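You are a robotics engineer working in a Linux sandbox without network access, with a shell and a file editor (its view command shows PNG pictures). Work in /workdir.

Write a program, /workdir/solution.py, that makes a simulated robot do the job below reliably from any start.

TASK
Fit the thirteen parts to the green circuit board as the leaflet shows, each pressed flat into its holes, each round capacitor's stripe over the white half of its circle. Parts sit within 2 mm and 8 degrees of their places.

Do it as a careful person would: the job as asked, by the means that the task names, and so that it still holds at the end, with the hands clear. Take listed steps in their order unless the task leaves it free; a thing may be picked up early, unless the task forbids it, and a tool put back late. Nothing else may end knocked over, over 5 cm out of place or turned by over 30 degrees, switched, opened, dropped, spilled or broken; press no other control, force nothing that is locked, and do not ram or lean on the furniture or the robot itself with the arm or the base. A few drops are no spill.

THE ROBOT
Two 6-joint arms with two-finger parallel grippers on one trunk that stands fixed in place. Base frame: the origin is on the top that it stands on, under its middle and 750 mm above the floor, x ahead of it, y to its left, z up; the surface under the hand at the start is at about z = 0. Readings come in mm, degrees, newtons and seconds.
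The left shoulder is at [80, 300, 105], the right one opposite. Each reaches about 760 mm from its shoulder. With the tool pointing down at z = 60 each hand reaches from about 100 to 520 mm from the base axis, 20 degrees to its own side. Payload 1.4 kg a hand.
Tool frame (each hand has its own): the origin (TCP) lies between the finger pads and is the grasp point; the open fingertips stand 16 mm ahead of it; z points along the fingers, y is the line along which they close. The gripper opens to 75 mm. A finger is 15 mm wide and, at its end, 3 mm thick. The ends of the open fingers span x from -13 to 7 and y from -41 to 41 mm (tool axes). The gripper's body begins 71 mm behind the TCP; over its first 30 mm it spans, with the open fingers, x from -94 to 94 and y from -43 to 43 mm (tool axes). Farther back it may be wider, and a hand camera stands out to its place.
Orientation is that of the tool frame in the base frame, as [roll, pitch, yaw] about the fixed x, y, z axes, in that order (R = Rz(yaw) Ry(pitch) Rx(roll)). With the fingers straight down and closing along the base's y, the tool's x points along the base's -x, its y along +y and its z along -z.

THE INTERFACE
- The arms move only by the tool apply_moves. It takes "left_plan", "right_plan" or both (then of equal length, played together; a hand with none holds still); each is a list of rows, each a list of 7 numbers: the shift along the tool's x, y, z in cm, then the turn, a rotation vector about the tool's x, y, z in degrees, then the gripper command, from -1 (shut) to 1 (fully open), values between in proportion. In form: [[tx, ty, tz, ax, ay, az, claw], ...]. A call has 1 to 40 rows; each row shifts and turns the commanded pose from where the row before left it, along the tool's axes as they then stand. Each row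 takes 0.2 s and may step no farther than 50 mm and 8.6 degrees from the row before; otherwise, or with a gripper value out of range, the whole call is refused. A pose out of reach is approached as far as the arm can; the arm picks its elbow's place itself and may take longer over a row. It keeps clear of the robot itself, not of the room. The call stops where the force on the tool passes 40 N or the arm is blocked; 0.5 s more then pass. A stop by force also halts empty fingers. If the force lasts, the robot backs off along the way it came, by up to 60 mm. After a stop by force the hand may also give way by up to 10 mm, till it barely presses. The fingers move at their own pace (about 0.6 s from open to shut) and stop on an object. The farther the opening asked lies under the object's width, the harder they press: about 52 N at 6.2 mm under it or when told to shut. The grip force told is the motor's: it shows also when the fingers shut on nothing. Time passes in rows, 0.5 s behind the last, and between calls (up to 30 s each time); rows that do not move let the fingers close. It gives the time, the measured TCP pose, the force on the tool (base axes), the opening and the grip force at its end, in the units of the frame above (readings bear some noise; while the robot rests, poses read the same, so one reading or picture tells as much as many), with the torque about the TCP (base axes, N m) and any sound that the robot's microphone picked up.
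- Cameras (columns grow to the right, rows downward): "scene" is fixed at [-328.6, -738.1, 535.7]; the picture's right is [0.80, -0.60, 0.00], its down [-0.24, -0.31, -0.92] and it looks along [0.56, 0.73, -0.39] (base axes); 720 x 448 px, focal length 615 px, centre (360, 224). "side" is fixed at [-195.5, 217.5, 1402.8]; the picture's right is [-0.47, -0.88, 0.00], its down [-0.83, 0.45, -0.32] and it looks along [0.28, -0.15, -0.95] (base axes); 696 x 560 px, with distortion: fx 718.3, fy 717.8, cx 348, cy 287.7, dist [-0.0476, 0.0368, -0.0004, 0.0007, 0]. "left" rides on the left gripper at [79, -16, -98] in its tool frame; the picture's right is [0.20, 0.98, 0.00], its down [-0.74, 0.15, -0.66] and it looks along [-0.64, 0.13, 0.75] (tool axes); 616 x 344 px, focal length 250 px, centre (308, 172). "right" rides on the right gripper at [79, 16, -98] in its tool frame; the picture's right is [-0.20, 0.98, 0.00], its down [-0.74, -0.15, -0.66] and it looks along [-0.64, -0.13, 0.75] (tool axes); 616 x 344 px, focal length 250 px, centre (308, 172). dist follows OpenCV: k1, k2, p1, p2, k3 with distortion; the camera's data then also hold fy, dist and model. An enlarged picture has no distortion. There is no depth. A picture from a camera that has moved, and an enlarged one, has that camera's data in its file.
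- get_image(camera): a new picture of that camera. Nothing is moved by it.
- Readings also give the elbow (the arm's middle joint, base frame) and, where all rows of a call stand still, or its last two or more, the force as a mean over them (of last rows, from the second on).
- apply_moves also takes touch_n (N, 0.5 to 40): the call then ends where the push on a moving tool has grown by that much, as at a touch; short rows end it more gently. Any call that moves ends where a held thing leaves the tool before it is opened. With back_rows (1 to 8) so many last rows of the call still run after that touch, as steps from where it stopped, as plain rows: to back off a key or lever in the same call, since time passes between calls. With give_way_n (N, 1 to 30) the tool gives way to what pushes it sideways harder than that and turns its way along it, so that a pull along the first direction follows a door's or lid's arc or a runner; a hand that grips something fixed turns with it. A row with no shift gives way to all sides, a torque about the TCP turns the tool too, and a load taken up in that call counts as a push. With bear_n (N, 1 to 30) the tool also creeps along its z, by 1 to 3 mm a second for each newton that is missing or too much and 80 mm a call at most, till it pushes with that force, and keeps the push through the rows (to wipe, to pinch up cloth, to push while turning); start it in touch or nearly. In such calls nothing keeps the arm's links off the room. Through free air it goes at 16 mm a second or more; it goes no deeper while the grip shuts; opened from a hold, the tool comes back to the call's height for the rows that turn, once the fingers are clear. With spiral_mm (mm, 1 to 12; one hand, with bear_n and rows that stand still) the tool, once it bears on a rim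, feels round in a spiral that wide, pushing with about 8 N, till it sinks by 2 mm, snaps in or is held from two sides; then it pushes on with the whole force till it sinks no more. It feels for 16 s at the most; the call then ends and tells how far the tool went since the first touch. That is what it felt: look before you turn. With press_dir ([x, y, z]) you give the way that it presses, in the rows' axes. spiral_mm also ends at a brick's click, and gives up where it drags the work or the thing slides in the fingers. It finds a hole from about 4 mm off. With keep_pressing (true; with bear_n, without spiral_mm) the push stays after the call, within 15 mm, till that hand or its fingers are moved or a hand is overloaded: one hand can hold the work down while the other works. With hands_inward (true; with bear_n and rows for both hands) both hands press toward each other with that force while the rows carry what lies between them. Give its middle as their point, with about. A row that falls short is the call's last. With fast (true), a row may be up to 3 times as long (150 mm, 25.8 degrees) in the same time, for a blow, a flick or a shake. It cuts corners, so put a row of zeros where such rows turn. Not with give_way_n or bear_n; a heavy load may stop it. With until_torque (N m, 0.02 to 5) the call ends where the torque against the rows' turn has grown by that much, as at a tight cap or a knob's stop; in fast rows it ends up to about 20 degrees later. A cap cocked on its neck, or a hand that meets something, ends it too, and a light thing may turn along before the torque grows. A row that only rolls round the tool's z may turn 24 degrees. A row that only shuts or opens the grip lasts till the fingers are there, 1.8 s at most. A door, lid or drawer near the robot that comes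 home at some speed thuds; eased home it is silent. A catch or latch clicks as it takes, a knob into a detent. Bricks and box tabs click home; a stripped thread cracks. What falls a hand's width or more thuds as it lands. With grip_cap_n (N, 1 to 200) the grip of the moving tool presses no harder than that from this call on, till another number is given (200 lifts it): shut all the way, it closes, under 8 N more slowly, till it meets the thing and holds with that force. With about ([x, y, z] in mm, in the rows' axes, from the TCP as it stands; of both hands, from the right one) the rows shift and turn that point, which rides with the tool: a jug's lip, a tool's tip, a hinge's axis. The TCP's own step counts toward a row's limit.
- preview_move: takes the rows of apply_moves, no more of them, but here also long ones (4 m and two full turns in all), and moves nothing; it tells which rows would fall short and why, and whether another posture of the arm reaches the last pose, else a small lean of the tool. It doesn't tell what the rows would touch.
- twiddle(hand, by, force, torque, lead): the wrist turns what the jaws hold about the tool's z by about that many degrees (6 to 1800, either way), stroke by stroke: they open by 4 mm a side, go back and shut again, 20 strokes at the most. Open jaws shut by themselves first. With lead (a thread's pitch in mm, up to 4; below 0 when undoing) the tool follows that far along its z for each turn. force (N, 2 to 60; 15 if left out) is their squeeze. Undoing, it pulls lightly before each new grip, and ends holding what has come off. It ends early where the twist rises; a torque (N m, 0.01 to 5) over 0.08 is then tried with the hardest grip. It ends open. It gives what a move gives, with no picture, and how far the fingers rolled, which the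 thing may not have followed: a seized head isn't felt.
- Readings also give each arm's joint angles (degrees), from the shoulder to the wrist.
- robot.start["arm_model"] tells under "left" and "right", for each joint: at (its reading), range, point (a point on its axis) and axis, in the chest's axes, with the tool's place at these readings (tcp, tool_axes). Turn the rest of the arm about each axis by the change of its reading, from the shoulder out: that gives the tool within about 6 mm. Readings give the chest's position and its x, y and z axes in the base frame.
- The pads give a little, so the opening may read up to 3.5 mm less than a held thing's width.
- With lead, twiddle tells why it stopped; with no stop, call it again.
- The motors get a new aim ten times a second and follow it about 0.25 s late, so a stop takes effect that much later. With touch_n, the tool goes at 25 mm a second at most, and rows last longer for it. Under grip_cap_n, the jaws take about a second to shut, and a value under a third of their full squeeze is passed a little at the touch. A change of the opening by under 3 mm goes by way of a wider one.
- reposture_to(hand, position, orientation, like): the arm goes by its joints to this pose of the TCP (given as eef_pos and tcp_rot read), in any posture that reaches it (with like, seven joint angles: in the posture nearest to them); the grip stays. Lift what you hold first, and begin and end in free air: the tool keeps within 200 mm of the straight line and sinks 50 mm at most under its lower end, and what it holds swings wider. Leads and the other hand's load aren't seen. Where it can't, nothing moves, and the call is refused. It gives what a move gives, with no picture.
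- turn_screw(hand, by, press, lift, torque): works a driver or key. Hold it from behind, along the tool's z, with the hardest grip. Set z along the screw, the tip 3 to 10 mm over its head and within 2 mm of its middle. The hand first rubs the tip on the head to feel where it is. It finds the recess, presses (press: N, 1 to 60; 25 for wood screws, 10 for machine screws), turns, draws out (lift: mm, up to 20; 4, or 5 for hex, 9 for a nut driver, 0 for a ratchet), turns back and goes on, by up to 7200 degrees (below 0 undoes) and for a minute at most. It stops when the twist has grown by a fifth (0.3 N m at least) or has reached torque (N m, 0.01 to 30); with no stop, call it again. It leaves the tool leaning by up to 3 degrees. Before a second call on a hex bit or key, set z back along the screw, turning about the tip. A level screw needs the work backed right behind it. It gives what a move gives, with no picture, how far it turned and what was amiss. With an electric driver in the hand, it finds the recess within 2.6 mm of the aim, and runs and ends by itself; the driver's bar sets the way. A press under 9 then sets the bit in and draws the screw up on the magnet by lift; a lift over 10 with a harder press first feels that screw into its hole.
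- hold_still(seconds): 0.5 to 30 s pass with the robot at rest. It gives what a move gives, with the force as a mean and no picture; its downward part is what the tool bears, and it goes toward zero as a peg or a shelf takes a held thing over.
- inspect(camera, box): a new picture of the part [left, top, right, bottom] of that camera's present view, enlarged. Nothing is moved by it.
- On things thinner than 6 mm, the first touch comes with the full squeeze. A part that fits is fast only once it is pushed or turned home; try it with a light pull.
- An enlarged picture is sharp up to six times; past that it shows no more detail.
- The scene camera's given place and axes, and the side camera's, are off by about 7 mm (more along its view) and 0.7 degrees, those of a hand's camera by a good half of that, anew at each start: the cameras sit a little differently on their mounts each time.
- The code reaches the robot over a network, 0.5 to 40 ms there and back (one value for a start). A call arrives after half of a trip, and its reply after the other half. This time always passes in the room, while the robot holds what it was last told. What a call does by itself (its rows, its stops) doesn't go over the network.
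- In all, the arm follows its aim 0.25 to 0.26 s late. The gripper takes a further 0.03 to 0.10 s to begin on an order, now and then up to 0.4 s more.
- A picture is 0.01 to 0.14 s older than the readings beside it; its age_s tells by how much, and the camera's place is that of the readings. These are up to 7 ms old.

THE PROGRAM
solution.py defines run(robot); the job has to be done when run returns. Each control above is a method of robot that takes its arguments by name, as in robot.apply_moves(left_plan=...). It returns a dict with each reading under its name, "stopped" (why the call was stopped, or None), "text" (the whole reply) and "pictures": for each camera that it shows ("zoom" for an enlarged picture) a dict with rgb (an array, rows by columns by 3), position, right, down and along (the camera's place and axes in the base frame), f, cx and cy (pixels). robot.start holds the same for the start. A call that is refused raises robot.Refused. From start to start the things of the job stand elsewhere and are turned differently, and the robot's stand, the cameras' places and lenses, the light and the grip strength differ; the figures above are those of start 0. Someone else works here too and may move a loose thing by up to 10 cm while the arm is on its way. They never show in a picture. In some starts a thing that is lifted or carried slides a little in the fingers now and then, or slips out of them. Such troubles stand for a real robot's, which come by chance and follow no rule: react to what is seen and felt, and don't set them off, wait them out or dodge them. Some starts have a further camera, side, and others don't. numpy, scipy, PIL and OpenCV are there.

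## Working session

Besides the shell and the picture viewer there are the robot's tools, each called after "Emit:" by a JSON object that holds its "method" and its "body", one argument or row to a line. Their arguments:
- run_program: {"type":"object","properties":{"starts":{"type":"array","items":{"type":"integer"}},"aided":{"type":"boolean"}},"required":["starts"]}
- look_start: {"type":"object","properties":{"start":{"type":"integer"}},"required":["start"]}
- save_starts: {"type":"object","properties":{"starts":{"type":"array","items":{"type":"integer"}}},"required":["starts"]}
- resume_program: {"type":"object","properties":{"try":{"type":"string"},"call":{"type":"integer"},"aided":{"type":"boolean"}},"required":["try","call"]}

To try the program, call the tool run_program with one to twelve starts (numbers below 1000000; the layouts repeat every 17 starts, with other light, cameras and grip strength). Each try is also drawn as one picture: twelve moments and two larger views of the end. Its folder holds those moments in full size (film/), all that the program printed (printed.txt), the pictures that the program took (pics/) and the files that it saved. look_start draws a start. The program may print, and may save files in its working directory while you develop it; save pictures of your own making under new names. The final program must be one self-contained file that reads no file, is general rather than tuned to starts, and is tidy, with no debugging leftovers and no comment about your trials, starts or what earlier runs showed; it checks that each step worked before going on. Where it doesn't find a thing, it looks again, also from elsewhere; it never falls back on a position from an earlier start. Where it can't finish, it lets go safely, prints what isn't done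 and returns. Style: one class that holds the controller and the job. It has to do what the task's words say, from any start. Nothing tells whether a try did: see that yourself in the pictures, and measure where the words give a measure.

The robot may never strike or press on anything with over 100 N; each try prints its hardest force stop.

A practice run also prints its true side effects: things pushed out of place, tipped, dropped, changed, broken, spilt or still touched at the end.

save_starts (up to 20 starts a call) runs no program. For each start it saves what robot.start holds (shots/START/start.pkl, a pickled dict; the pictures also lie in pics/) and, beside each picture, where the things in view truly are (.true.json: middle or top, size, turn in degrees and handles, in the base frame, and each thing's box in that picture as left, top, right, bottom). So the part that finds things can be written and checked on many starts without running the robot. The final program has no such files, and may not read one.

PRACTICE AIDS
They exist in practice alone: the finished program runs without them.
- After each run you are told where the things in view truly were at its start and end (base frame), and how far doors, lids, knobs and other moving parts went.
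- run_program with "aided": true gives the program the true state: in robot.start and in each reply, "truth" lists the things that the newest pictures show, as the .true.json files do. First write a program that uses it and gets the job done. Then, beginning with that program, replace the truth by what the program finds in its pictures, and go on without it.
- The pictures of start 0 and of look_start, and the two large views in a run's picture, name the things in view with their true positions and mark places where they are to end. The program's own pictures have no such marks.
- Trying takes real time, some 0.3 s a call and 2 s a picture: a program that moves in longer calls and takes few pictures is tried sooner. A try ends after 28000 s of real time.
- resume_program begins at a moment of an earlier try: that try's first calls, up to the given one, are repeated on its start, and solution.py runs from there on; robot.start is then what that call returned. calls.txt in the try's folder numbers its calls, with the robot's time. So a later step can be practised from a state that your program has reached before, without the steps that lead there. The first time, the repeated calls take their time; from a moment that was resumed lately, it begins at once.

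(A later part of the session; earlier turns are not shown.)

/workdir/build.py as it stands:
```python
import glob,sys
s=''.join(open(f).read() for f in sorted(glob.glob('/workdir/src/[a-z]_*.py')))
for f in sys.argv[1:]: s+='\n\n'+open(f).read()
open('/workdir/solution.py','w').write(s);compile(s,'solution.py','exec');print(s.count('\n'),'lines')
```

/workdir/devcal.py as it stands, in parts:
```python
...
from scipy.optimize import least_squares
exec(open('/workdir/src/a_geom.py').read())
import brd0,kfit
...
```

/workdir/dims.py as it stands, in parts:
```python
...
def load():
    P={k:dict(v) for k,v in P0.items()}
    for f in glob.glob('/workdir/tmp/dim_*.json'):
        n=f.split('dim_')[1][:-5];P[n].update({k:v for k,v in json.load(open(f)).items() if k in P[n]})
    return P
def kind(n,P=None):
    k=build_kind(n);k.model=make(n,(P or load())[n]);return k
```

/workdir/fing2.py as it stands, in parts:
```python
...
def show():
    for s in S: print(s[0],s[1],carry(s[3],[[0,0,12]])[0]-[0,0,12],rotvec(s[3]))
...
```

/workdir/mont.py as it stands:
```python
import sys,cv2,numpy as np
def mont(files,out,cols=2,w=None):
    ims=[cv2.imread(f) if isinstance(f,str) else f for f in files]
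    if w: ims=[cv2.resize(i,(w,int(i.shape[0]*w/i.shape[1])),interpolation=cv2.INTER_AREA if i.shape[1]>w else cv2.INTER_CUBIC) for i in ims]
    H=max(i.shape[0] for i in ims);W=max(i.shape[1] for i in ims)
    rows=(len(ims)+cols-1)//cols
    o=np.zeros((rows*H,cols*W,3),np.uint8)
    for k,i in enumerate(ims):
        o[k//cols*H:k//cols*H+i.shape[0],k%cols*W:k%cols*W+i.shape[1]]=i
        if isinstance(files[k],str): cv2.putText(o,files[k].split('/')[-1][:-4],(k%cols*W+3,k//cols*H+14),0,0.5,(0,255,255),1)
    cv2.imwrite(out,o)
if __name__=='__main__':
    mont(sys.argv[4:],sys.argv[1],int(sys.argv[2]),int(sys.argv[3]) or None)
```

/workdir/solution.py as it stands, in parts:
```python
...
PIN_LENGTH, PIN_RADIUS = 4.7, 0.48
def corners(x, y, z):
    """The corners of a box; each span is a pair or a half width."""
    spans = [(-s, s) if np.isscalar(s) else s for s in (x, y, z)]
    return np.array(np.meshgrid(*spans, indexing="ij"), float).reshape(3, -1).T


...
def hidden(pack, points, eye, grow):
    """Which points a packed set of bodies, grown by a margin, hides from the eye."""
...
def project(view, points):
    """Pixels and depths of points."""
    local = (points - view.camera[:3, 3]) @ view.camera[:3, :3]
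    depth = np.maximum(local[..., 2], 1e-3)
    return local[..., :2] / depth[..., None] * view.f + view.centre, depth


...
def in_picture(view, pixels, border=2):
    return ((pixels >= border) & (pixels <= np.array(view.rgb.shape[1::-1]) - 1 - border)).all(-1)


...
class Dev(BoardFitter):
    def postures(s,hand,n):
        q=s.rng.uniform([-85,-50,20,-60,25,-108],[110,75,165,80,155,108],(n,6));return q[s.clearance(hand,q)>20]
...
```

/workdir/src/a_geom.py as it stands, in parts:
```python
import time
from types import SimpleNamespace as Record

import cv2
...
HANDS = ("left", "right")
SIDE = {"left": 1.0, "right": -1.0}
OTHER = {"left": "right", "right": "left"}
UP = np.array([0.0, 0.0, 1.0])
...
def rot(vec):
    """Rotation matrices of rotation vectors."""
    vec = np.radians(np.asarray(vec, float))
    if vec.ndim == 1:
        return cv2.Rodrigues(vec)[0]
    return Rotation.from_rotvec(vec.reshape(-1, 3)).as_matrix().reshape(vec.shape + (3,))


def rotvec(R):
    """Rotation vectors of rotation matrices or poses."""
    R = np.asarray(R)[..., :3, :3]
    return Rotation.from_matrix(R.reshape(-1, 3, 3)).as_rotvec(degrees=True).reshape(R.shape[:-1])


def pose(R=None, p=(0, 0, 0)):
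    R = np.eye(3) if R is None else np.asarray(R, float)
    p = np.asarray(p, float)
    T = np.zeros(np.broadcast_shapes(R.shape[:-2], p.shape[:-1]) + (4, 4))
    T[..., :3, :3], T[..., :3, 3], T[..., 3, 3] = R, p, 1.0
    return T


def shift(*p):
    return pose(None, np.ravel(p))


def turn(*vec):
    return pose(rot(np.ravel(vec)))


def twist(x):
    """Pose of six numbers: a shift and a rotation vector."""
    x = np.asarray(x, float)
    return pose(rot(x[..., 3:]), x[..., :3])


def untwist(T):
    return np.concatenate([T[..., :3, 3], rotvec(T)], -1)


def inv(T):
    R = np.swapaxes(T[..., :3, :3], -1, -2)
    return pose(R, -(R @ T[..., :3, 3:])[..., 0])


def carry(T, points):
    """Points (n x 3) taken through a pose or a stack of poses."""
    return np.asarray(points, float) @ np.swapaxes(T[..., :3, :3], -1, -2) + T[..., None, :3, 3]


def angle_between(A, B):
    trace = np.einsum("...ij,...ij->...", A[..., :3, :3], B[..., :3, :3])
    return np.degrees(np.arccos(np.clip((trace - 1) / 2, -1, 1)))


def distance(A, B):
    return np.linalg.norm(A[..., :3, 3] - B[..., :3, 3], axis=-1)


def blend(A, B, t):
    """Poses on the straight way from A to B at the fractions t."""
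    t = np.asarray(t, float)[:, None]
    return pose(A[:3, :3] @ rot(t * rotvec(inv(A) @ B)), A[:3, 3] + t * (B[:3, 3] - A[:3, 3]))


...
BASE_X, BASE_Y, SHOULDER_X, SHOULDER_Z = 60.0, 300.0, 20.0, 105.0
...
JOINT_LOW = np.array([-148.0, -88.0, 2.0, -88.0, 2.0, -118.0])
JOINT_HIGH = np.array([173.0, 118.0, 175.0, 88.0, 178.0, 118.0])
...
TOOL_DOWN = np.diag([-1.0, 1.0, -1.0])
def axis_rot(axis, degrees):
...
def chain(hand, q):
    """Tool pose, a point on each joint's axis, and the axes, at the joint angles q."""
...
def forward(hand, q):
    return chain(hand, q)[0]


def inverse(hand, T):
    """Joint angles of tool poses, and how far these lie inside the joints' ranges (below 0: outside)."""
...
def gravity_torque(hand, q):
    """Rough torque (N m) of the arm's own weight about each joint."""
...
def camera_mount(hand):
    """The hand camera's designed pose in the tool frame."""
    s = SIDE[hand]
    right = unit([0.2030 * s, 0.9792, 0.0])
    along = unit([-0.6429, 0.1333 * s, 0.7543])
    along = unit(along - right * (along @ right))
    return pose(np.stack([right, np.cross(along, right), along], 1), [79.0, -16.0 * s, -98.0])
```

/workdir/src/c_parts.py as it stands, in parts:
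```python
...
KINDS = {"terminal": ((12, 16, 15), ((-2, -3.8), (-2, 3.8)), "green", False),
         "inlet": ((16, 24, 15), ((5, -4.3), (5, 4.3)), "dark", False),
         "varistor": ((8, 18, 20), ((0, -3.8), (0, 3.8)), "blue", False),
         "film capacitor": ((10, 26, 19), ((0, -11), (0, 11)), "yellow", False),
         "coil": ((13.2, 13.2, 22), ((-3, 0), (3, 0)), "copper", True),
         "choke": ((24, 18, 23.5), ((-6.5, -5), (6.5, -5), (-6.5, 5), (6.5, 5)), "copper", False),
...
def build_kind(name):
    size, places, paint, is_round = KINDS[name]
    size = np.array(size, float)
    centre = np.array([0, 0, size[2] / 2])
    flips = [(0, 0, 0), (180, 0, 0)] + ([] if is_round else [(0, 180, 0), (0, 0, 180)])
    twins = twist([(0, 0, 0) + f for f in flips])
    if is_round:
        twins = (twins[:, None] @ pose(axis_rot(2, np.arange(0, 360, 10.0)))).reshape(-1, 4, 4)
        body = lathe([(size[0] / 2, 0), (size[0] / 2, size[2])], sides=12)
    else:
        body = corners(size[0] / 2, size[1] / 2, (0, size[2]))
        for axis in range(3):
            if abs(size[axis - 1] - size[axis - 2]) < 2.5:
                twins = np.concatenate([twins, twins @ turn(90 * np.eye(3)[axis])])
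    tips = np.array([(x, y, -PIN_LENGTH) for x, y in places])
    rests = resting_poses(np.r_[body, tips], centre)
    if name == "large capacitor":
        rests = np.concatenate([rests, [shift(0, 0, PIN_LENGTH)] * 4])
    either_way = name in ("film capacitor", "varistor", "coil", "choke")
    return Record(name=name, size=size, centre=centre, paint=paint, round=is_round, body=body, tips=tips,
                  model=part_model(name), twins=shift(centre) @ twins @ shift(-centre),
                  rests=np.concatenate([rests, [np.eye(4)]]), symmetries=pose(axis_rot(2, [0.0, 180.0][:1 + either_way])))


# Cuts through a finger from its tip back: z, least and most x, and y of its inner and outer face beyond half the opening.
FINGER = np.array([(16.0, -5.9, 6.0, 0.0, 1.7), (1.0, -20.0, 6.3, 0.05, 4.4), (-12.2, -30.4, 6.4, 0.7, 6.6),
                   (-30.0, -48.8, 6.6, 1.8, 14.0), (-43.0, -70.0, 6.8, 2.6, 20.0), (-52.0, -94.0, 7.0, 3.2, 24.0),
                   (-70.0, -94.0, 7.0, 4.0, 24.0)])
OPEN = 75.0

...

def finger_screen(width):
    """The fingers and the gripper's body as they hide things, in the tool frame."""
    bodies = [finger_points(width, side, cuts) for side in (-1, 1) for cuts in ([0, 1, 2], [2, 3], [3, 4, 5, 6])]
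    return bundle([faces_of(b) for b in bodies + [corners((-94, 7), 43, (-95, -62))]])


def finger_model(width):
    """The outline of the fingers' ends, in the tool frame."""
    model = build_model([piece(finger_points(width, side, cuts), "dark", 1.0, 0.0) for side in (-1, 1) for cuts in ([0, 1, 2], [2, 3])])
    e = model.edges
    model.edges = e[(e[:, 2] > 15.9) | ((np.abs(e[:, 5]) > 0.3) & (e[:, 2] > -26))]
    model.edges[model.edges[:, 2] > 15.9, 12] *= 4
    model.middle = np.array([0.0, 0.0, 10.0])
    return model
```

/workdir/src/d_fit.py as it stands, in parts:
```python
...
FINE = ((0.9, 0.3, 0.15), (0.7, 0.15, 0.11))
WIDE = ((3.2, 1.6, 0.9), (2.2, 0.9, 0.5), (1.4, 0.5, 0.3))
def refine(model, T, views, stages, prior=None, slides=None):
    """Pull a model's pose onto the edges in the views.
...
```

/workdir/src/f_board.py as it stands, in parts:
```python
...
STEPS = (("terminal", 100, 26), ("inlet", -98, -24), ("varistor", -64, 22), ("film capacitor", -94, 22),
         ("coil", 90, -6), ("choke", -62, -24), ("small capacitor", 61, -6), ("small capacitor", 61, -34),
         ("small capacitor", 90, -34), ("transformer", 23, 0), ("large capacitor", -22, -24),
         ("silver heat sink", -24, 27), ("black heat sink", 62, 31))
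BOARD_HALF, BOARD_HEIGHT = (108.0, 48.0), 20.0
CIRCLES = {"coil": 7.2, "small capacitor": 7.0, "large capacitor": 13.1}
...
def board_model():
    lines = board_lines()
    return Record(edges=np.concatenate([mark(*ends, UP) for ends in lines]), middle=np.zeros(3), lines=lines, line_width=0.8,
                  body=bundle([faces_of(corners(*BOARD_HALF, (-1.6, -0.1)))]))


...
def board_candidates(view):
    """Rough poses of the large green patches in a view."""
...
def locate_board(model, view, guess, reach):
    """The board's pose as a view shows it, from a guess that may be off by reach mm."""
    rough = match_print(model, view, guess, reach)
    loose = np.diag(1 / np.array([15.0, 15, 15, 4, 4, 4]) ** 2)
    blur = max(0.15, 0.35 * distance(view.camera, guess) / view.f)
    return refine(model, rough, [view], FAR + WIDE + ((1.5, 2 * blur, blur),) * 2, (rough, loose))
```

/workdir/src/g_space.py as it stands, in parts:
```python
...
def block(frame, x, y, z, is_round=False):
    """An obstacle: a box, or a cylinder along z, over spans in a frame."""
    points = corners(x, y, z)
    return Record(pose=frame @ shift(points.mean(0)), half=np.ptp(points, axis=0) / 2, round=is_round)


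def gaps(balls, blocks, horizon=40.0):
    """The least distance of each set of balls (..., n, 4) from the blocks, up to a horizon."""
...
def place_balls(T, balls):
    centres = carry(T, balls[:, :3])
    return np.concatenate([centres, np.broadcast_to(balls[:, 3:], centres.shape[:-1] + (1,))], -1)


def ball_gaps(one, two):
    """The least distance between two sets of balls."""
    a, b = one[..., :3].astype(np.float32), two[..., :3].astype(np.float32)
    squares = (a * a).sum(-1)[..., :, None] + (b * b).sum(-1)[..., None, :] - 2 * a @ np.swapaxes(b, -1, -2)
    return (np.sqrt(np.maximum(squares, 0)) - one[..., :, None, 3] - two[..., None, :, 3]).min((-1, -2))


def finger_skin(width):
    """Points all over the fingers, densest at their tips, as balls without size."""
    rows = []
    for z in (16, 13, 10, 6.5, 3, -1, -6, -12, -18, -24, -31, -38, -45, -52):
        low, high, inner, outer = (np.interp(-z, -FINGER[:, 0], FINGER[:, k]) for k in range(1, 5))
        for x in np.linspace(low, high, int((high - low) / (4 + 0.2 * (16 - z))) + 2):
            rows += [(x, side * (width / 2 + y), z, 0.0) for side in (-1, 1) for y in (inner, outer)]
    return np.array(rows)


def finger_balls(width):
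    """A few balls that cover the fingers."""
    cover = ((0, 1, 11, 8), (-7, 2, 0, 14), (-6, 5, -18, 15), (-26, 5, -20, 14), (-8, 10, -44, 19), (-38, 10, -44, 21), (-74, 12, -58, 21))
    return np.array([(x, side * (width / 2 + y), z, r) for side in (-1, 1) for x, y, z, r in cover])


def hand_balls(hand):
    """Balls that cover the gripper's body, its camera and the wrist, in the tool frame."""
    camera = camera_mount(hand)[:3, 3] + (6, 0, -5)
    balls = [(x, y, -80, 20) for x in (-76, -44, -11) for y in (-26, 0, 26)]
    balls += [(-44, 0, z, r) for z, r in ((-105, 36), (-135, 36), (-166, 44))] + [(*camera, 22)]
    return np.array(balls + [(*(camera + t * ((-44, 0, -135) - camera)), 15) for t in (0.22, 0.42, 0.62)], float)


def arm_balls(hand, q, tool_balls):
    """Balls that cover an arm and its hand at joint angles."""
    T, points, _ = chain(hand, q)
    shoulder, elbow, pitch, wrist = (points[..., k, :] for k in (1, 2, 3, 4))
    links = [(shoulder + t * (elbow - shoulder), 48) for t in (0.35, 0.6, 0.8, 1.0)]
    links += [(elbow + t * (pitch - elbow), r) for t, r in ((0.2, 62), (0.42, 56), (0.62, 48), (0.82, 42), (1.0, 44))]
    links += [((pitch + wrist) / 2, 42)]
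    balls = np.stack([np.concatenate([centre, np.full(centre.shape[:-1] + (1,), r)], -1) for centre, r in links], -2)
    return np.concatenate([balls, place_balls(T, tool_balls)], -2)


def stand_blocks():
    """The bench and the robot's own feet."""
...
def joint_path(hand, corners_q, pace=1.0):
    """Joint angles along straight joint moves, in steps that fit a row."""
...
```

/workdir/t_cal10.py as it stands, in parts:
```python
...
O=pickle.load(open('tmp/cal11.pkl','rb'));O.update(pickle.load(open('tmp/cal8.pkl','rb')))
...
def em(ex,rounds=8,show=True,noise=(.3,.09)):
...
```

```bash
cd /workdir; export OMP_NUM_THREADS=1; cat > t_cal11.py <<'E'
from t_cal10 import *
Ps=em(['lag','play','gplay'],8,False);info=np.diag([1/36.]*3+[1/.02**2]*3);out=[]
for k,P in zip(O,Ps):
    if 'mt2' not in O[k]:continue
    D=pickle.load(open(f'runs/011_start{k}/cal.pkl','rb'));X=P.x[6:].reshape(2,-1);V=P.var[6:].reshape(2,-1)
    for i,h in enumerate(HANDS):
        C=camera_mount(h)@twist(X[i,-11:-5]);Vw=[v for v in D['fing'] if v.hand==h];m=finger_model(np.mean([v.width for v in Vw]))
        for v in Vw:v.tones=None;v.screens=[];v.camera=C
        T0=C@inv(camera_mount(h))@O[k]['mt2'][h].pose;T0=shift(carry(T0,[[0,0,10]])[0]-[0,0,10])
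        f=refine(m,T0,Vw,WIDE[2:]+FINE*2,(np.eye(4),info));print(k,h,f.pose[:3,3],round(f.support,2),np.sqrt(V[i,-11:-8]),np.round([v.width for v in Vw],1));out.append(f.pose[:3,3]*[1,SIDE[h],1])
print(np.mean(out,0),np.std(out,0))
E
python3 t_cal11.py
```

```text
['lag', 'play', 'gplay'] 6170 [641, 457, 1256, 730, 965, 771, 406, 464, 480] [0.36 0.32 0.43 0.1  0.1  0.09]
0 left [ 1.07  0.03 -0.98] 0.73 [0.34 0.17 0.18] [75. 75. 75. 75. 75. 75.]
0 right [ 0.72 -0.12 -0.58] 0.7 [0.33 0.18 0.23] [75. 75. 75. 75. 75. 75.]
4 left [ 1.1  -0.4  -1.17] 0.67 [0.33 0.18 0.2 ] [75. 75. 75. 75. 75. 75.]
4 right [ 0.96 -0.23 -0.45] 0.76 [0.44 0.35 0.51] [75. 75. 75. 75. 75.]
14 left [ 1.37 -0.44 -1.54] 0.71 [0.35 0.18 0.19] [75. 75. 75. 75. 75. 75.]
14 right [ 0.67 -0.25  0.  ] 0.66 [0.36 0.24 0.3 ] [75. 75. 75. 75. 75.]
23 left [ 1.28 -0.29 -0.48] 0.7 [0.35 0.17 0.2 ] [74.9 74.9 74.9 74.9 74.9 74.9]
23 right [ 1.02 -0.01 -1.35] 0.67 [0.36 0.18 0.18] [74.9 74.9 74.9 74.9 74.9 74.9]
27 left [ 1.43 -0.02 -1.14] 0.7 [0.36 0.2  0.24] [75. 75. 75. 75. 75. 75.]
27 right [ 0.88  0.37 -1.71] 0.66 [0.38 0.28 0.31] [75. 75. 75. 75. 75. 75.]
3 left [ 1.05 -0.04 -0.7 ] 0.75 [0.34 0.19 0.24] [74.9 74.9 74.9 74.9 74.9 74.9]
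3 right [ 0.57 -0.26 -0.65] 0.69 [0.37 0.23 0.25] [74.9 74.9 74.9 74.9 74.9 74.9]
[ 1.01 -0.06 -0.9 ] [0.26 0.25 0.48]
```

```bash
cd /workdir; export OMP_NUM_THREADS=1
python3 - <<'E'
s=open('src/c_parts.py').read()
a=s.index("FINGER = np.array(");b=s.index("OPEN = 75.0")
s=s[:a]+'''FINGER = np.array([(16.0, -4.6, 7.0, 0.0, 1.8), (0.2, -19.0, 7.3, 0.05, 4.4), (-13.0, -29.4, 7.4, 0.7, 6.6),
                   (-31.0, -47.8, 7.6, 1.8, 14.0), (-44.0, -69.0, 7.8, 2.6, 20.0), (-53.0, -94.0, 8.0, 3.2, 24.0),
                   (-70.0, -94.0, 8.0, 4.0, 24.0)])
'''+s[b:s.index("\n\ndef finger_model")]
s=s.replace('''def finger_screen(width):
    """The fingers and the gripper's body as they hide things, in the tool frame."""
''','''@lru_cache(maxsize=None)
def finger_screen(width):
    """The fingers and the gripper's body as convex bodies in the tool frame."""
''')
open('src/c_parts.py','w').write(s)
s=open('src/a_geom.py').read().replace("import time\n","import time\nfrom functools import lru_cache\n");open('src/a_geom.py','w').write(s)
s=open('src/f_board.py').read().replace("(108.0, 48.0), 20.0","(108.0, 48.0), 22.0");open('src/f_board.py','w').write(s)
s=open('src/g_space.py').read()
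s=s.replace('''def arm_balls(hand, q, tool_balls):
    """Balls that cover an arm and its hand at joint angles."""
    T, points, _ = chain(hand, q)
''','''def arm_balls(hand, foot, q, tool_balls):
    """Balls that cover an arm and its hand at joint angles."""
    T, points, _ = chain(hand, q)
    T, points = foot @ T, carry(foot, points)
''').replace("def finger_skin(width):","@lru_cache(maxsize=None)\ndef finger_skin(width):").replace("def hand_balls(hand):","@lru_cache(maxsize=None)\ndef hand_balls(hand):")
open('src/g_space.py','w').write(s)
E
cat > src/h_errors.py <<'E'


# ---------------------------------------------------------------- how the arms differ from their readings

# An arm's errors, as usual values and spreads. For each joint: its offset, its bend under the arm's weight, its bend
# under the motor's pull, its play toward that pull and its play toward the weight. Then the camera's mount and the arm's foot.
USUAL_ERRORS = np.r_[np.zeros(6), 0, 0.05, 0.05, 0.33, 0.39, 0.25, 0.16, 0.08, 0.04, 0.09, 0.13, 0.14,
                     0.08, np.zeros(5), 0, 0.22, 0.05, 0.13, 0.12, 0.07, np.zeros(6), 0, 0, -1.0, 0, -0.9, 0]
ERROR_SPREAD = np.r_[0.3, 0.4, 0.5, 2.0, 1.2, 2.4, 0.01, 0.02, 0.07, 0.1, 0.2, 0.35, 0.08, 0.04, 0.02, 0.04, 0.08, 0.07,
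                     0.04, 0.04, 0.03, 0.02, 0.05, 0.04, 0.01, 0.12, 0.06, 0.05, 0.05, 0.12,
                     3.0, 3.0, 4.0, 0.3, 0.3, 0.2, 9.0, 1.5, 1.5, 0.1, 0.45, 0.01]


def error_causes(hand, q, trail):
    """What each of a joint's five errors grows with; trail is the reading less the command."""
    torque = gravity_torque(hand, q)
    trail = np.clip(trail + np.zeros_like(torque), -4, 4)
    return np.stack([np.ones_like(torque), torque, trail, np.clip(trail / 0.15, -1, 1), np.tanh(torque / 0.1)], -2)


def arm_model(hand, errors):
    """An arm as its errors make it."""
    base = shift(BASE_X, SIDE[hand] * BASE_Y, 0)
    return Record(errors=errors, joints=errors[:30].reshape(5, 6), mount=camera_mount(hand) @ twist(errors[30:36]),
                  foot=base @ twist(errors[36:]) @ inv(base))


def friction_lag(hand, q):
    """How far each moving joint usually trails its command."""
    return np.array([0.3, 0.2, 0.2, 0.9, 0.9, 0.9]) + np.array([0, 0.15, 0.18, 0, 0, 0]) * np.abs(gravity_torque(hand, q))


def sighting(view, fit):
    """What one view of the board tells about the camera's pose."""
    back = np.kron(np.eye(2), view.camera[:3, :3].T)
    spread = 2 * back @ fit.spread @ back.T + np.diag([0.35] * 3 + [0.1] * 3) ** 2
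    return Record(hand=view.hand, q=view.q, causes=error_causes(view.hand, view.q, view.trail), seen=inv(view.camera) @ fit.pose,
                  weights=np.linalg.inv(np.linalg.cholesky(spread)))


def fit_errors(sightings, board, errors):
    """The level board's pose and both arms' errors that best explain the sightings."""
    count = len(USUAL_ERRORS)
    spread = np.r_[100, 100, 0.5, 20, ERROR_SPREAD, ERROR_SPREAD]
    usual = np.r_[board[:2, 3], BOARD_HEIGHT, np.degrees(np.arctan2(board[1, 0], board[0, 0])), USUAL_ERRORS, USUAL_ERRORS]
    x = np.r_[usual[:4], errors["left"], errors["right"]]

    def misfit(hand, own, values):
        arm = arm_model(hand, values[4:])
        camera = arm.foot @ forward(hand, own.q + (own.causes * arm.joints).sum(1)) @ arm.mount
        seen = inv(camera) @ shift(values[:3]) @ turn(0, 0, values[3])
        return np.einsum("nij,nj->ni", own.weights, np.c_[seen[:, :3, 3] - own.seen[:, :3, 3], rotvec(seen @ inv(own.seen))]).ravel()

    for tolerance in (30.0, 8.0, 3.0, 3.0):
        information, pull = np.diag(spread ** -2.0), (usual - x) / spread ** 2
        for k, hand in enumerate(HANDS):
            seen_by = [s for s in sightings if s.hand == hand]
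            if seen_by:
                own = Record(**{name: np.array([getattr(s, name) for s in seen_by]) for name in ("q", "causes", "seen", "weights")})
                columns = np.r_[0:4, 4 + k * count:4 + (k + 1) * count]
                left = misfit(hand, own, x[columns])
                J = np.array([misfit(hand, own, x[columns] + step) - left for step in 0.01 * np.eye(len(columns))]) / 0.01
                trust = 1 / (1 + (left / tolerance) ** 2)
                information[np.ix_(columns, columns)] += (J * trust) @ J.T
                pull[columns] -= J @ (trust * left)
        x += np.linalg.solve(information, pull)
    return shift(x[:3]) @ turn(0, 0, x[3]), dict(zip(HANDS, x[4:].reshape(2, -1)))
E
cat > src/m_control.py <<'E'


# ---------------------------------------------------------------- the controller and the job

REST = np.array([-35.0, -32.0, 112.0, 72.0, 90.0, 0.0])


class Trouble(Exception):
    """A step did not go as meant."""


class BoardFitter:
    """The controller of both arms, and the job."""

    def __init__(self, robot):
        self.robot = robot
        self.reply = robot.start
        self.rng = np.random.default_rng(0)
        self.aim = {hand: self.reading(hand) for hand in HANDS}
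        self.width = {hand: OPEN for hand in HANDS}
        self.arm = {hand: arm_model(hand, USUAL_ERRORS) for hand in HANDS}
        self.drag = {hand: np.ones(6) for hand in HANDS}
        self.white = {hand: np.ones(3) for hand in HANDS}
        self.held = {hand: None for hand in HANDS}
        self.kinds = {name: build_kind(name) for name in KINDS}
        self.print_model = board_model()
        self.board = None
        self.sightings = []
        self.parts = []
        self.fixed = stand_blocks()
        self.unexplored = [block(np.eye(4), (130, 900), 2000, (0, 45)), block(np.eye(4), (385, 900), 2000, (0, 75)),
                           block(shift(380, 0, 0) @ turn(0, 18, 0), (0, 300), 2000, (0, 290))]

    # ------------------------------------------------------------ readings

    def reading(self, hand):
        R = Rotation.from_euler("xyz", self.reply[hand + "_tcp_rot"], degrees=True).as_matrix()
        return pose(R, self.reply[hand + "_eef_pos"])

    def opening(self, hand):
        return float(self.reply[hand + "_gripper_width"])

    def joints(self, hand):
        return inverse(hand, self.reading(hand))[0]

    def aimed_joints(self, hand):
        return inverse(hand, self.aim[hand])[0]

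    def joint_errors(self, hand, q, trail=0.0):
        return (error_causes(hand, q, trail) * self.arm[hand].joints).sum(-2)

    def true_joints(self, hand):
        q = self.joints(hand)
        return q + self.joint_errors(hand, q, q - self.aimed_joints(hand))

    def motor_joints(self, hand, q, trail=0.0):
        """The readings at which the joints truly stand at q."""
        return q - self.joint_errors(hand, q - self.arm[hand].joints[0], trail)

    def tool_at(self, hand, q):
        return self.arm[hand].foot @ forward(hand, q)

    def tool(self, hand):
        """The tool's true pose."""
        return self.tool_at(hand, self.true_joints(hand))

    def solve(self, hand, T):
        """True joint angles for tool poses, and the room that their readings have within the joints' ranges."""
        q, room = inverse(hand, inv(self.arm[hand].foot) @ T)
        motor = q - self.arm[hand].joints[0]
        return q, np.minimum(room + 3, np.minimum(motor - JOINT_LOW, JOINT_HIGH - motor).min(-1))

    # ------------------------------------------------------------ pictures

    def look(self, hand, target=None, span=None):
        """A view from a hand's camera; with a target, enlarged to show so many mm around it from top to bottom."""
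        if target is None:
            picture = self.robot.get_image(camera=hand)["pictures"][hand]
        else:
            whole = self.lens(hand, self.tool(hand))
            pixel, depth = project(whole, np.asarray(target, float))
            size = np.array(whole.rgb.shape[1::-1])
            half = size / 2 * np.clip(span * whole.f / depth / size[1], 1 / 6, 1)
            middle = np.clip(pixel + 0.5, half, size - half)
            picture = self.robot.inspect(camera=hand, box=np.r_[middle - half, middle + half].round(2).tolist())["pictures"]["zoom"]
        axes = rot(rotvec(np.stack([picture[name] for name in ("right", "down", "along")], 1)))
        q = inverse(hand, pose(axes @ camera_mount(hand)[:3, :3].T, self.reply[hand + "_eef_pos"]))[0]
        view = Record(rgb=picture["rgb"], f=picture["f"], centre=np.array([picture["cx"], picture["cy"]]) - 0.5, tones=None,
                      hand=hand, q=q, trail=q - self.aimed_joints(hand), white=self.white[hand], doubt=1e-3)
        view.tool = self.tool_at(hand, q + self.joint_errors(hand, q, view.trail))
        view.camera = view.tool @ self.arm[hand].mount
        view.screens = [(view.tool, finger_screen(round(self.opening(hand))))]
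        if distance(self.tool(OTHER[hand]), view.camera) < 350:
            view.screens.append((self.tool(OTHER[hand]), finger_screen(round(self.opening(OTHER[hand])))))
        return view

    def lens(self, hand, T):
        """The frame of a hand camera's whole picture at a tool pose."""
        picture = self.robot.start["pictures"][hand]
        return Record(rgb=picture["rgb"], f=picture["f"], centre=np.array([picture["cx"], picture["cy"]]) - 0.5,
                      camera=T @ self.arm[hand].mount)

    def shown(self, hand, T, points, border=12):
        """Which points a hand's camera shows, clear of its own fingers, from each of many tool poses."""
        view = self.lens(hand, np.eye(4))
        local = carry(inv(T), points)
        pixels, depth = project(view, local)
        shown = in_picture(view, pixels, border) & (depth > 50)
        shown[shown] = ~hidden(finger_screen(round(self.width[hand])), local[shown], view.camera[:3, 3], 3.0)
        return shown

    def viewpoints(self, hand, points, near, far, steep, count=3000, margin=18.0):
        """Free postures from which a hand's camera shows most of some points, and the camera's places there."""
        target = np.mean(points, axis=0)
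        rise = self.rng.uniform(np.sin(np.radians(steep[0])), np.sin(np.radians(steep[1])), count)
        around = axis_rot(2, self.rng.uniform(0, 360, count))
        out = around[:, :, 0] * np.sqrt(1 - rise ** 2)[:, None] + UP * rise[:, None]
        facing = np.stack([around[:, :, 1], np.cross(-out, around[:, :, 1]), -out], -1) @ axis_rot(2, self.rng.uniform(0, 360, count))
        askance = rot(self.rng.uniform(-1, 1, (count, 3)) * (20, 25, 0))
        eyes = target + out * self.rng.uniform(near, far, (count, 1))
        T = pose(facing @ askance, eyes) @ inv(self.arm[hand].mount)
        q, room = self.solve(hand, T)
        k = np.flatnonzero(room > 6)
        k = k[self.shown(hand, T[k], points).mean(1) > 0.8]
        k = k[self.clearance(hand, q[k]) > margin]
        return q[k], eyes[k]

    # ------------------------------------------------------------ room

    def tool_balls(self, hand):
        balls = [finger_balls(self.width[hand]), hand_balls(hand)]
        part = self.held[hand]
        if part:
            balls.append(place_balls(part.grip, part.kind.balls))
        return np.concatenate(balls)

    def body(self, hand, q=None):
        return arm_balls(hand, self.arm[hand].foot, self.true_joints(hand) if q is None else q, self.tool_balls(hand))

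    def blocks(self, without=None):
        return self.fixed + self.unexplored + [p.block for p in self.parts if p.block and p is not without]

    def clearance(self, hand, q):
        """How far an arm at true joint angles stays from the room, from itself and from the other arm."""
        balls = self.body(hand, q)
        itself = ball_gaps(balls[..., :3, :], balls[..., 10:, :]) + 10
        return np.minimum(np.minimum(gaps(balls[..., 3:, :], self.blocks()), itself), ball_gaps(balls, self.body(OTHER[hand])))

    def route(self, hand, start, goal, margin=14.0):
        """Corners of a free path between true joint angles, or None."""
        first, last = np.minimum(self.clearance(hand, np.array([start, goal])) - 1.5, margin)

        def free(way):
            path = np.r_[[start], joint_path(hand, [start, *way], 0.4)]
            T = forward(hand, path)
            near = [distance(T, T[k]) + 2 * angle_between(T, T[k]) for k in (0, -1)]
            return (self.clearance(hand, path) >= np.minimum(np.minimum(first + 0.12 * near[0], last + 0.12 * near[1]), margin)).all()

        if free([goal]):
            return [goal]
        ends = forward(hand, np.array([start, goal]))
        for spread in (0.3, 0.6, 1.0, 1.6):
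            lifts = self.rng.normal(size=(50, 1, 3)) * 40 + self.rng.normal(size=(50, 2, 3)) * 20 + (-20, 0, 70)
            pairs, room = inverse(hand, pose(None, spread * lifts) @ ends @ shift(0, 0, -30 * spread))
            pairs = pairs[room.min(1) > -60].clip(JOINT_LOW + 6, JOINT_HIGH - 6)
            middles = (start + goal) / 2 + spread * (self.rng.normal(size=(50, 1, 6)) * (12, 15, 15, 25, 20, 25) + (0, -12, 0, -10, 0, 0))
            middles = middles.clip(JOINT_LOW + 6, JOINT_HIGH - 6)
            ways = [*pairs, *middles, *(np.array([a, m[0], b]) for (a, b), m in zip(pairs, middles))]
            for way in sorted(ways, key=lambda way: np.abs(np.diff([start, *way, goal], axis=0)).max(1).sum()):
                if self.clearance(hand, way).min() > min(first, last) and free([*way, goal]):
                    return [*way, goal]
        return None

    # ------------------------------------------------------------ moves

    def play(self, hand, aims, **options):
        """Send commanded poses as rows, with the hand's wanted opening; tells why the call stopped, if it did."""
        claw = float(np.clip(2 * self.width[hand] / OPEN - 1, -1, 1))
        for first in range(0, len(aims), 40):
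            poses = np.concatenate([[self.aim[hand]], aims[first:first + 40]])
            steps = untwist(inv(poses[:-1]) @ poses[1:]) / [10, 10, 10, 1, 1, 1]
            self.reply = self.robot.apply_moves(**{hand + "_plan": [row + [claw] for row in steps.tolist()]}, **options)
            self.aim[hand] = poses[-1]
            if self.reply["stopped"]:
                break
        return self.reply["stopped"]

    def wait(self, hand, rows=1, **options):
        return self.play(hand, np.array([self.aim[hand]] * rows), **options)

    def set_fingers(self, hand, width, **options):
        self.width[hand] = min(width, OPEN)
        self.wait(hand, 2, **options)

    def lag(self, hand, q):
        return self.drag[hand] * friction_lag(hand, q)

    def travel(self, hand, goal):
        """Go through free air to true joint angles."""
        start = self.true_joints(hand)
        way = self.route(hand, start, goal)
        if way is None:
            raise Trouble(f"no free way for the {hand} arm")
        way = np.array([start, *way])
        leads = np.clip(np.diff(way, axis=0), -1, 1) * self.lag(hand, way[1:])
        path = joint_path(hand, [self.aimed_joints(hand), *(self.motor_joints(hand, way[1:], -leads) + leads)])
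        before = path[-2] if len(path) > 1 else self.aimed_joints(hand)
        path = np.r_[path[:-1], before + (path[-1] - before) * np.array([[0.7], [0.93], [1.0]])]
        if self.play(hand, forward(hand, path)):
            raise Trouble(f"the {hand} arm was stopped on its way")

    def rest(self, hand):
        if np.abs(self.true_joints(hand) - REST).max() > 6:
            self.travel(hand, REST)

    def glide(self, hand, T, stride=5.0, bias=0.0, **options):
        """Move the tool straight to a true pose, each joint's command leading by its friction; gives the joints' misses."""
        start, now = self.tool(hand), self.joints(hand)
        count = int(max(distance(start, T), 2 * angle_between(start, T)) / stride) + 2
        q, room = self.solve(hand, blend(start, T, np.sin(np.pi / 2 * np.linspace(0, 1, count + 1)[1:] ** 1.2)))
        if room.min() < -1:
            raise Trouble(f"the {hand} arm can't reach that far")
        way = q[-1] - self.true_joints(hand)
        lead = np.clip(way / 0.3, -1, 1) * self.lag(hand, q[-1])
        motor = self.motor_joints(hand, q, -lead)
        path = joint_path(hand, [self.aimed_joints(hand), *(motor + lead + bias)])
        if self.play(hand, forward(hand, np.r_[path, path[-1:]]), **options):
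            raise Trouble(f"the {hand} arm was stopped")
        return motor[-1] - self.joints(hand)

    def hover_for(self, hand, T, back, sway=1.0):
        """A pose, back from T by a vector and a little askew, from which every joint has some way to go to T."""
        askew = twist(self.rng.uniform(-1, 1, (200, 6)) * (1.0, 1.0, 1.0, 3.0, 3.0, 3.0) * sway)
        hovers = shift(back) @ T @ askew
        q, room = self.solve(hand, hovers)
        way = np.abs(q - self.solve(hand, T)[0]) / (0.7, 1.5, 1.5, 1.5, 1.5, 1.5)
        return hovers[np.argmax(np.minimum(way, 1.2).min(1) + 0.1 * np.minimum(way, 1).sum(1) + np.minimum(room - 3, 0))]
E
cat > src/n_calibrate.py <<'E'

    # ------------------------------------------------------------ finding the board, and the arms' errors by it

    def withdraw(self):
        """Bring both hands back from where they start."""
        for hand in HANDS:
            back = inverse(hand, pose(TOOL_DOWN, [250, self.reading(hand)[1, 3], 140]))[0]
            self.play(hand, forward(hand, joint_path(hand, [self.aimed_joints(hand), back])))
            self.rest(hand)

    def sight_board(self, hand, guess, reach):
        """Look at the board and keep what that tells; False if it doesn't show."""
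        view = self.look(hand, guess[:3, 3], 150 + reach)
        fit = locate_board(self.print_model, view, guess, reach)
        if fit and fit.support > 0.45 and fit.length > 250:
            self.sightings.append(sighting(view, fit))
            self.board = fit.pose if self.board is None else self.board
            return True
        return False

    def learn_errors(self):
        self.board, errors = fit_errors(self.sightings, self.board, {hand: self.arm[hand].errors for hand in HANDS})
        self.arm = {hand: arm_model(hand, errors[hand]) for hand in HANDS}

    def find_board(self):
        for y in (150, 400, -150, 0, 280, -350, 550):
            hand = "left" if y > 0 else "right"
            q, eyes = self.viewpoints(hand, corners(60, 150, 0.0) + (270, y, 0), 260, 360, (55, 90), 6000)
            if len(q):
                self.rest(OTHER[hand])
                self.travel(hand, q[np.argmax(eyes[:, 2])])
                if any(self.sight_board(hand, guess, 45) for guess in board_candidates(self.look(hand))):
                    return self.learn_errors()
        raise Trouble("the board was not found")

    def calibrate(self, hand, count=20):
        """Look at the board from many different postures."""
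        self.rest(OTHER[hand])
        points = carry(self.board, [(u, v, 0) for _, u, v in STEPS])
        q = self.viewpoints(hand, points, 150, 520, (28, 90), 16000, 24.0)[0]
        spaced, apart, todo = q / (15, 20, 25, 30, 30, 45), np.full(len(q), 1e9), []
        for _ in range(min(count, len(q))):
            k = np.argmax(apart)
            apart = np.minimum(apart, np.linalg.norm(spaced - spaced[k], axis=1))
            todo.append(q[k])
        while todo:
            goal = todo.pop(np.argmin([np.abs(g - self.true_joints(hand)).max() for g in todo]))
            seen = sum(s.hand == hand for s in self.sightings)
            try:
                self.travel(hand, goal)
            except Trouble:
                continue
            if self.sight_board(hand, self.board, 50 if seen < 3 else 18) and (seen < 4 or seen % 4 == 0):
                self.learn_errors()
        self.learn_errors()
        if sum(s.hand == hand for s in self.sightings) < 5:
            raise Trouble(f"the {hand} camera saw too little of the board")
E
python3 - <<'E'
s=open('/workdir/src/c_parts.py').read()
s=s.replace('''    either_way = name in''','''    low, high = np.r_[-size[:2] / 2, -PIN_LENGTH], size * (0.5, 0.5, 1)
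    cells = np.ceil((high - low) / 14).astype(int)
    middles = low + (np.indices(cells).reshape(3, -1).T + 0.5) * (high - low) / cells
    balls = np.c_[middles, np.full(len(middles), 0.42 * np.linalg.norm((high - low) / cells))]
    either_way = name in''').replace("round=is_round, body=body, tips=tips,","round=is_round, body=body, tips=tips, balls=balls,")
open('/workdir/src/c_parts.py','w').write(s)
E
python3 - <<'E'
from dev import *
class R: start=pickle.load(open('/workdir/shots/0/start.pkl','rb'))
c=BoardFitter(R)
for h in HANDS: c.reply=dict(c.reply);T=forward(h,REST);c.reply[h+'_eef_pos']=T[:3,3];c.reply[h+'_tcp_rot']=Rotation.from_matrix(T[:3,:3]).as_euler('xyz',degrees=True);c.aim[h]=T;print(T[:3,3])
print(c.clearance('left',REST))
for y in(-170,30,430):
  B=pose(rot([0,0,-90]),[275,y,22]);P=carry(B,[(u,v,0) for _,u,v in STEPS])
  for h in HANDS:
    t=time.time();q,e=c.viewpoints(h,P,150,520,(28,90),16000,24.);print(y,h,len(q),q.min(0),q.max(0),round(time.time()-t,2),len(c.viewpoints(h,corners(60,150,0.)+(270,y,0),260,360,(55,90),6000)[0]))
E
```

```text
Traceback (most recent call last):
  File "<stdin>", line 1, in <module>
  File "/workdir/dev.py", line 2, in <module>
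    for _f in sorted(glob.glob('/workdir/src/[a-z]_*.py')): exec(compile(open(_f).read(),_f,'exec'))
                                                                 ~~~~~~~^^^^^^^^^^^^^^^^^^^^^^^^^^^
  File "/workdir/src/n_calibrate.py", line 4
    def withdraw(self):
IndentationError: unexpected indent
```

```bash
cd /workdir; export OMP_NUM_THREADS=1
python3 - <<'E'
s=open('dev.py').read().split('\n')
s[1]="_s=''.join(open(_f).read() for _f in sorted(glob.glob('/workdir/src/[a-z]_*.py')));open('/workdir/tmp/all.py','w').write(_s);exec(compile(_s,'/workdir/tmp/all.py','exec'))"
s.append('''def fake(k=0,board_y=None):
    class R: start=pickle.load(open(f'/workdir/shots/{k}/start.pkl','rb'))
    c=BoardFitter(R);c.reply=dict(c.reply)
    for h in HANDS:put(c,h,REST)
    if board_y is not None:c.board=pose(rot([0,0,-90]),[275,board_y,22])
    return c
def put(c,h,q):
    T=forward(h,c.motor_joints(h,q));c.reply[h+'_eef_pos']=T[:3,3];c.reply[h+'_tcp_rot']=Rotation.from_matrix(T[:3,:3]).as_euler('xyz',degrees=True);c.aim[h]=T
''')
open('dev.py','w').write('\n'.join(s))
E
python3 - <<'E'
from dev import *
c=fake();print(c.clearance('left',REST),c.tool('left'))
for y in(-170,30,430):
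  B=pose(rot([0,0,-90]),[275,y,22]);P=carry(B,[(u,v,0) for _,u,v in STEPS])
  for h in HANDS:
    t=time.time();q,e=c.viewpoints(h,P,150,520,(28,90),16000,24.);print(y,h,len(q),q.min(0),q.max(0),round(time.time()-t,2),len(c.viewpoints(h,corners(60,150,0.)+(270,y,0),260,360,(55,90),6000)[0]))
E
```

```text
40.0 [[ -0.72  -0.57   0.4  208.33]
 [ -0.51   0.82   0.27 406.05]
 [ -0.48  -0.01  -0.88 199.04]
 [  0.     0.     0.     1.  ]]
-170 left 245 [   1.44  -51.26   37.01  -30.18    8.93 -111.7 ] [112.75  46.05 159.74  81.95 150.81 111.22] 0.13 12
-170 right 124 [ -47.13  -65.57   90.63   29.31   28.38 -109.84] [101.    18.4  152.96  81.95 141.91 111.07] 0.11 16
30 left 256 [ -31.21  -75.55   72.3   -10.69   10.29 -111.88] [111.42  30.96 163.32  81.95 171.55 111.47] 0.16 34
30 right 278 [ -28.88  -68.98   55.81    1.67   11.46 -111.88] [144.77  42.84 162.26  81.84 162.67 110.35] 0.11 25
430 left 169 [-114.84  -73.47   92.28   31.71   22.59 -108.93] [ 51.19  20.99 159.7   81.94 141.72 111.66] 0.12 55
430 right 42 [  42.47   -1.18   30.05  -39.47   27.21 -108.4 ] [ 76.47  62.78 125.88  72.76 124.47 109.  ] 0.07 0
```

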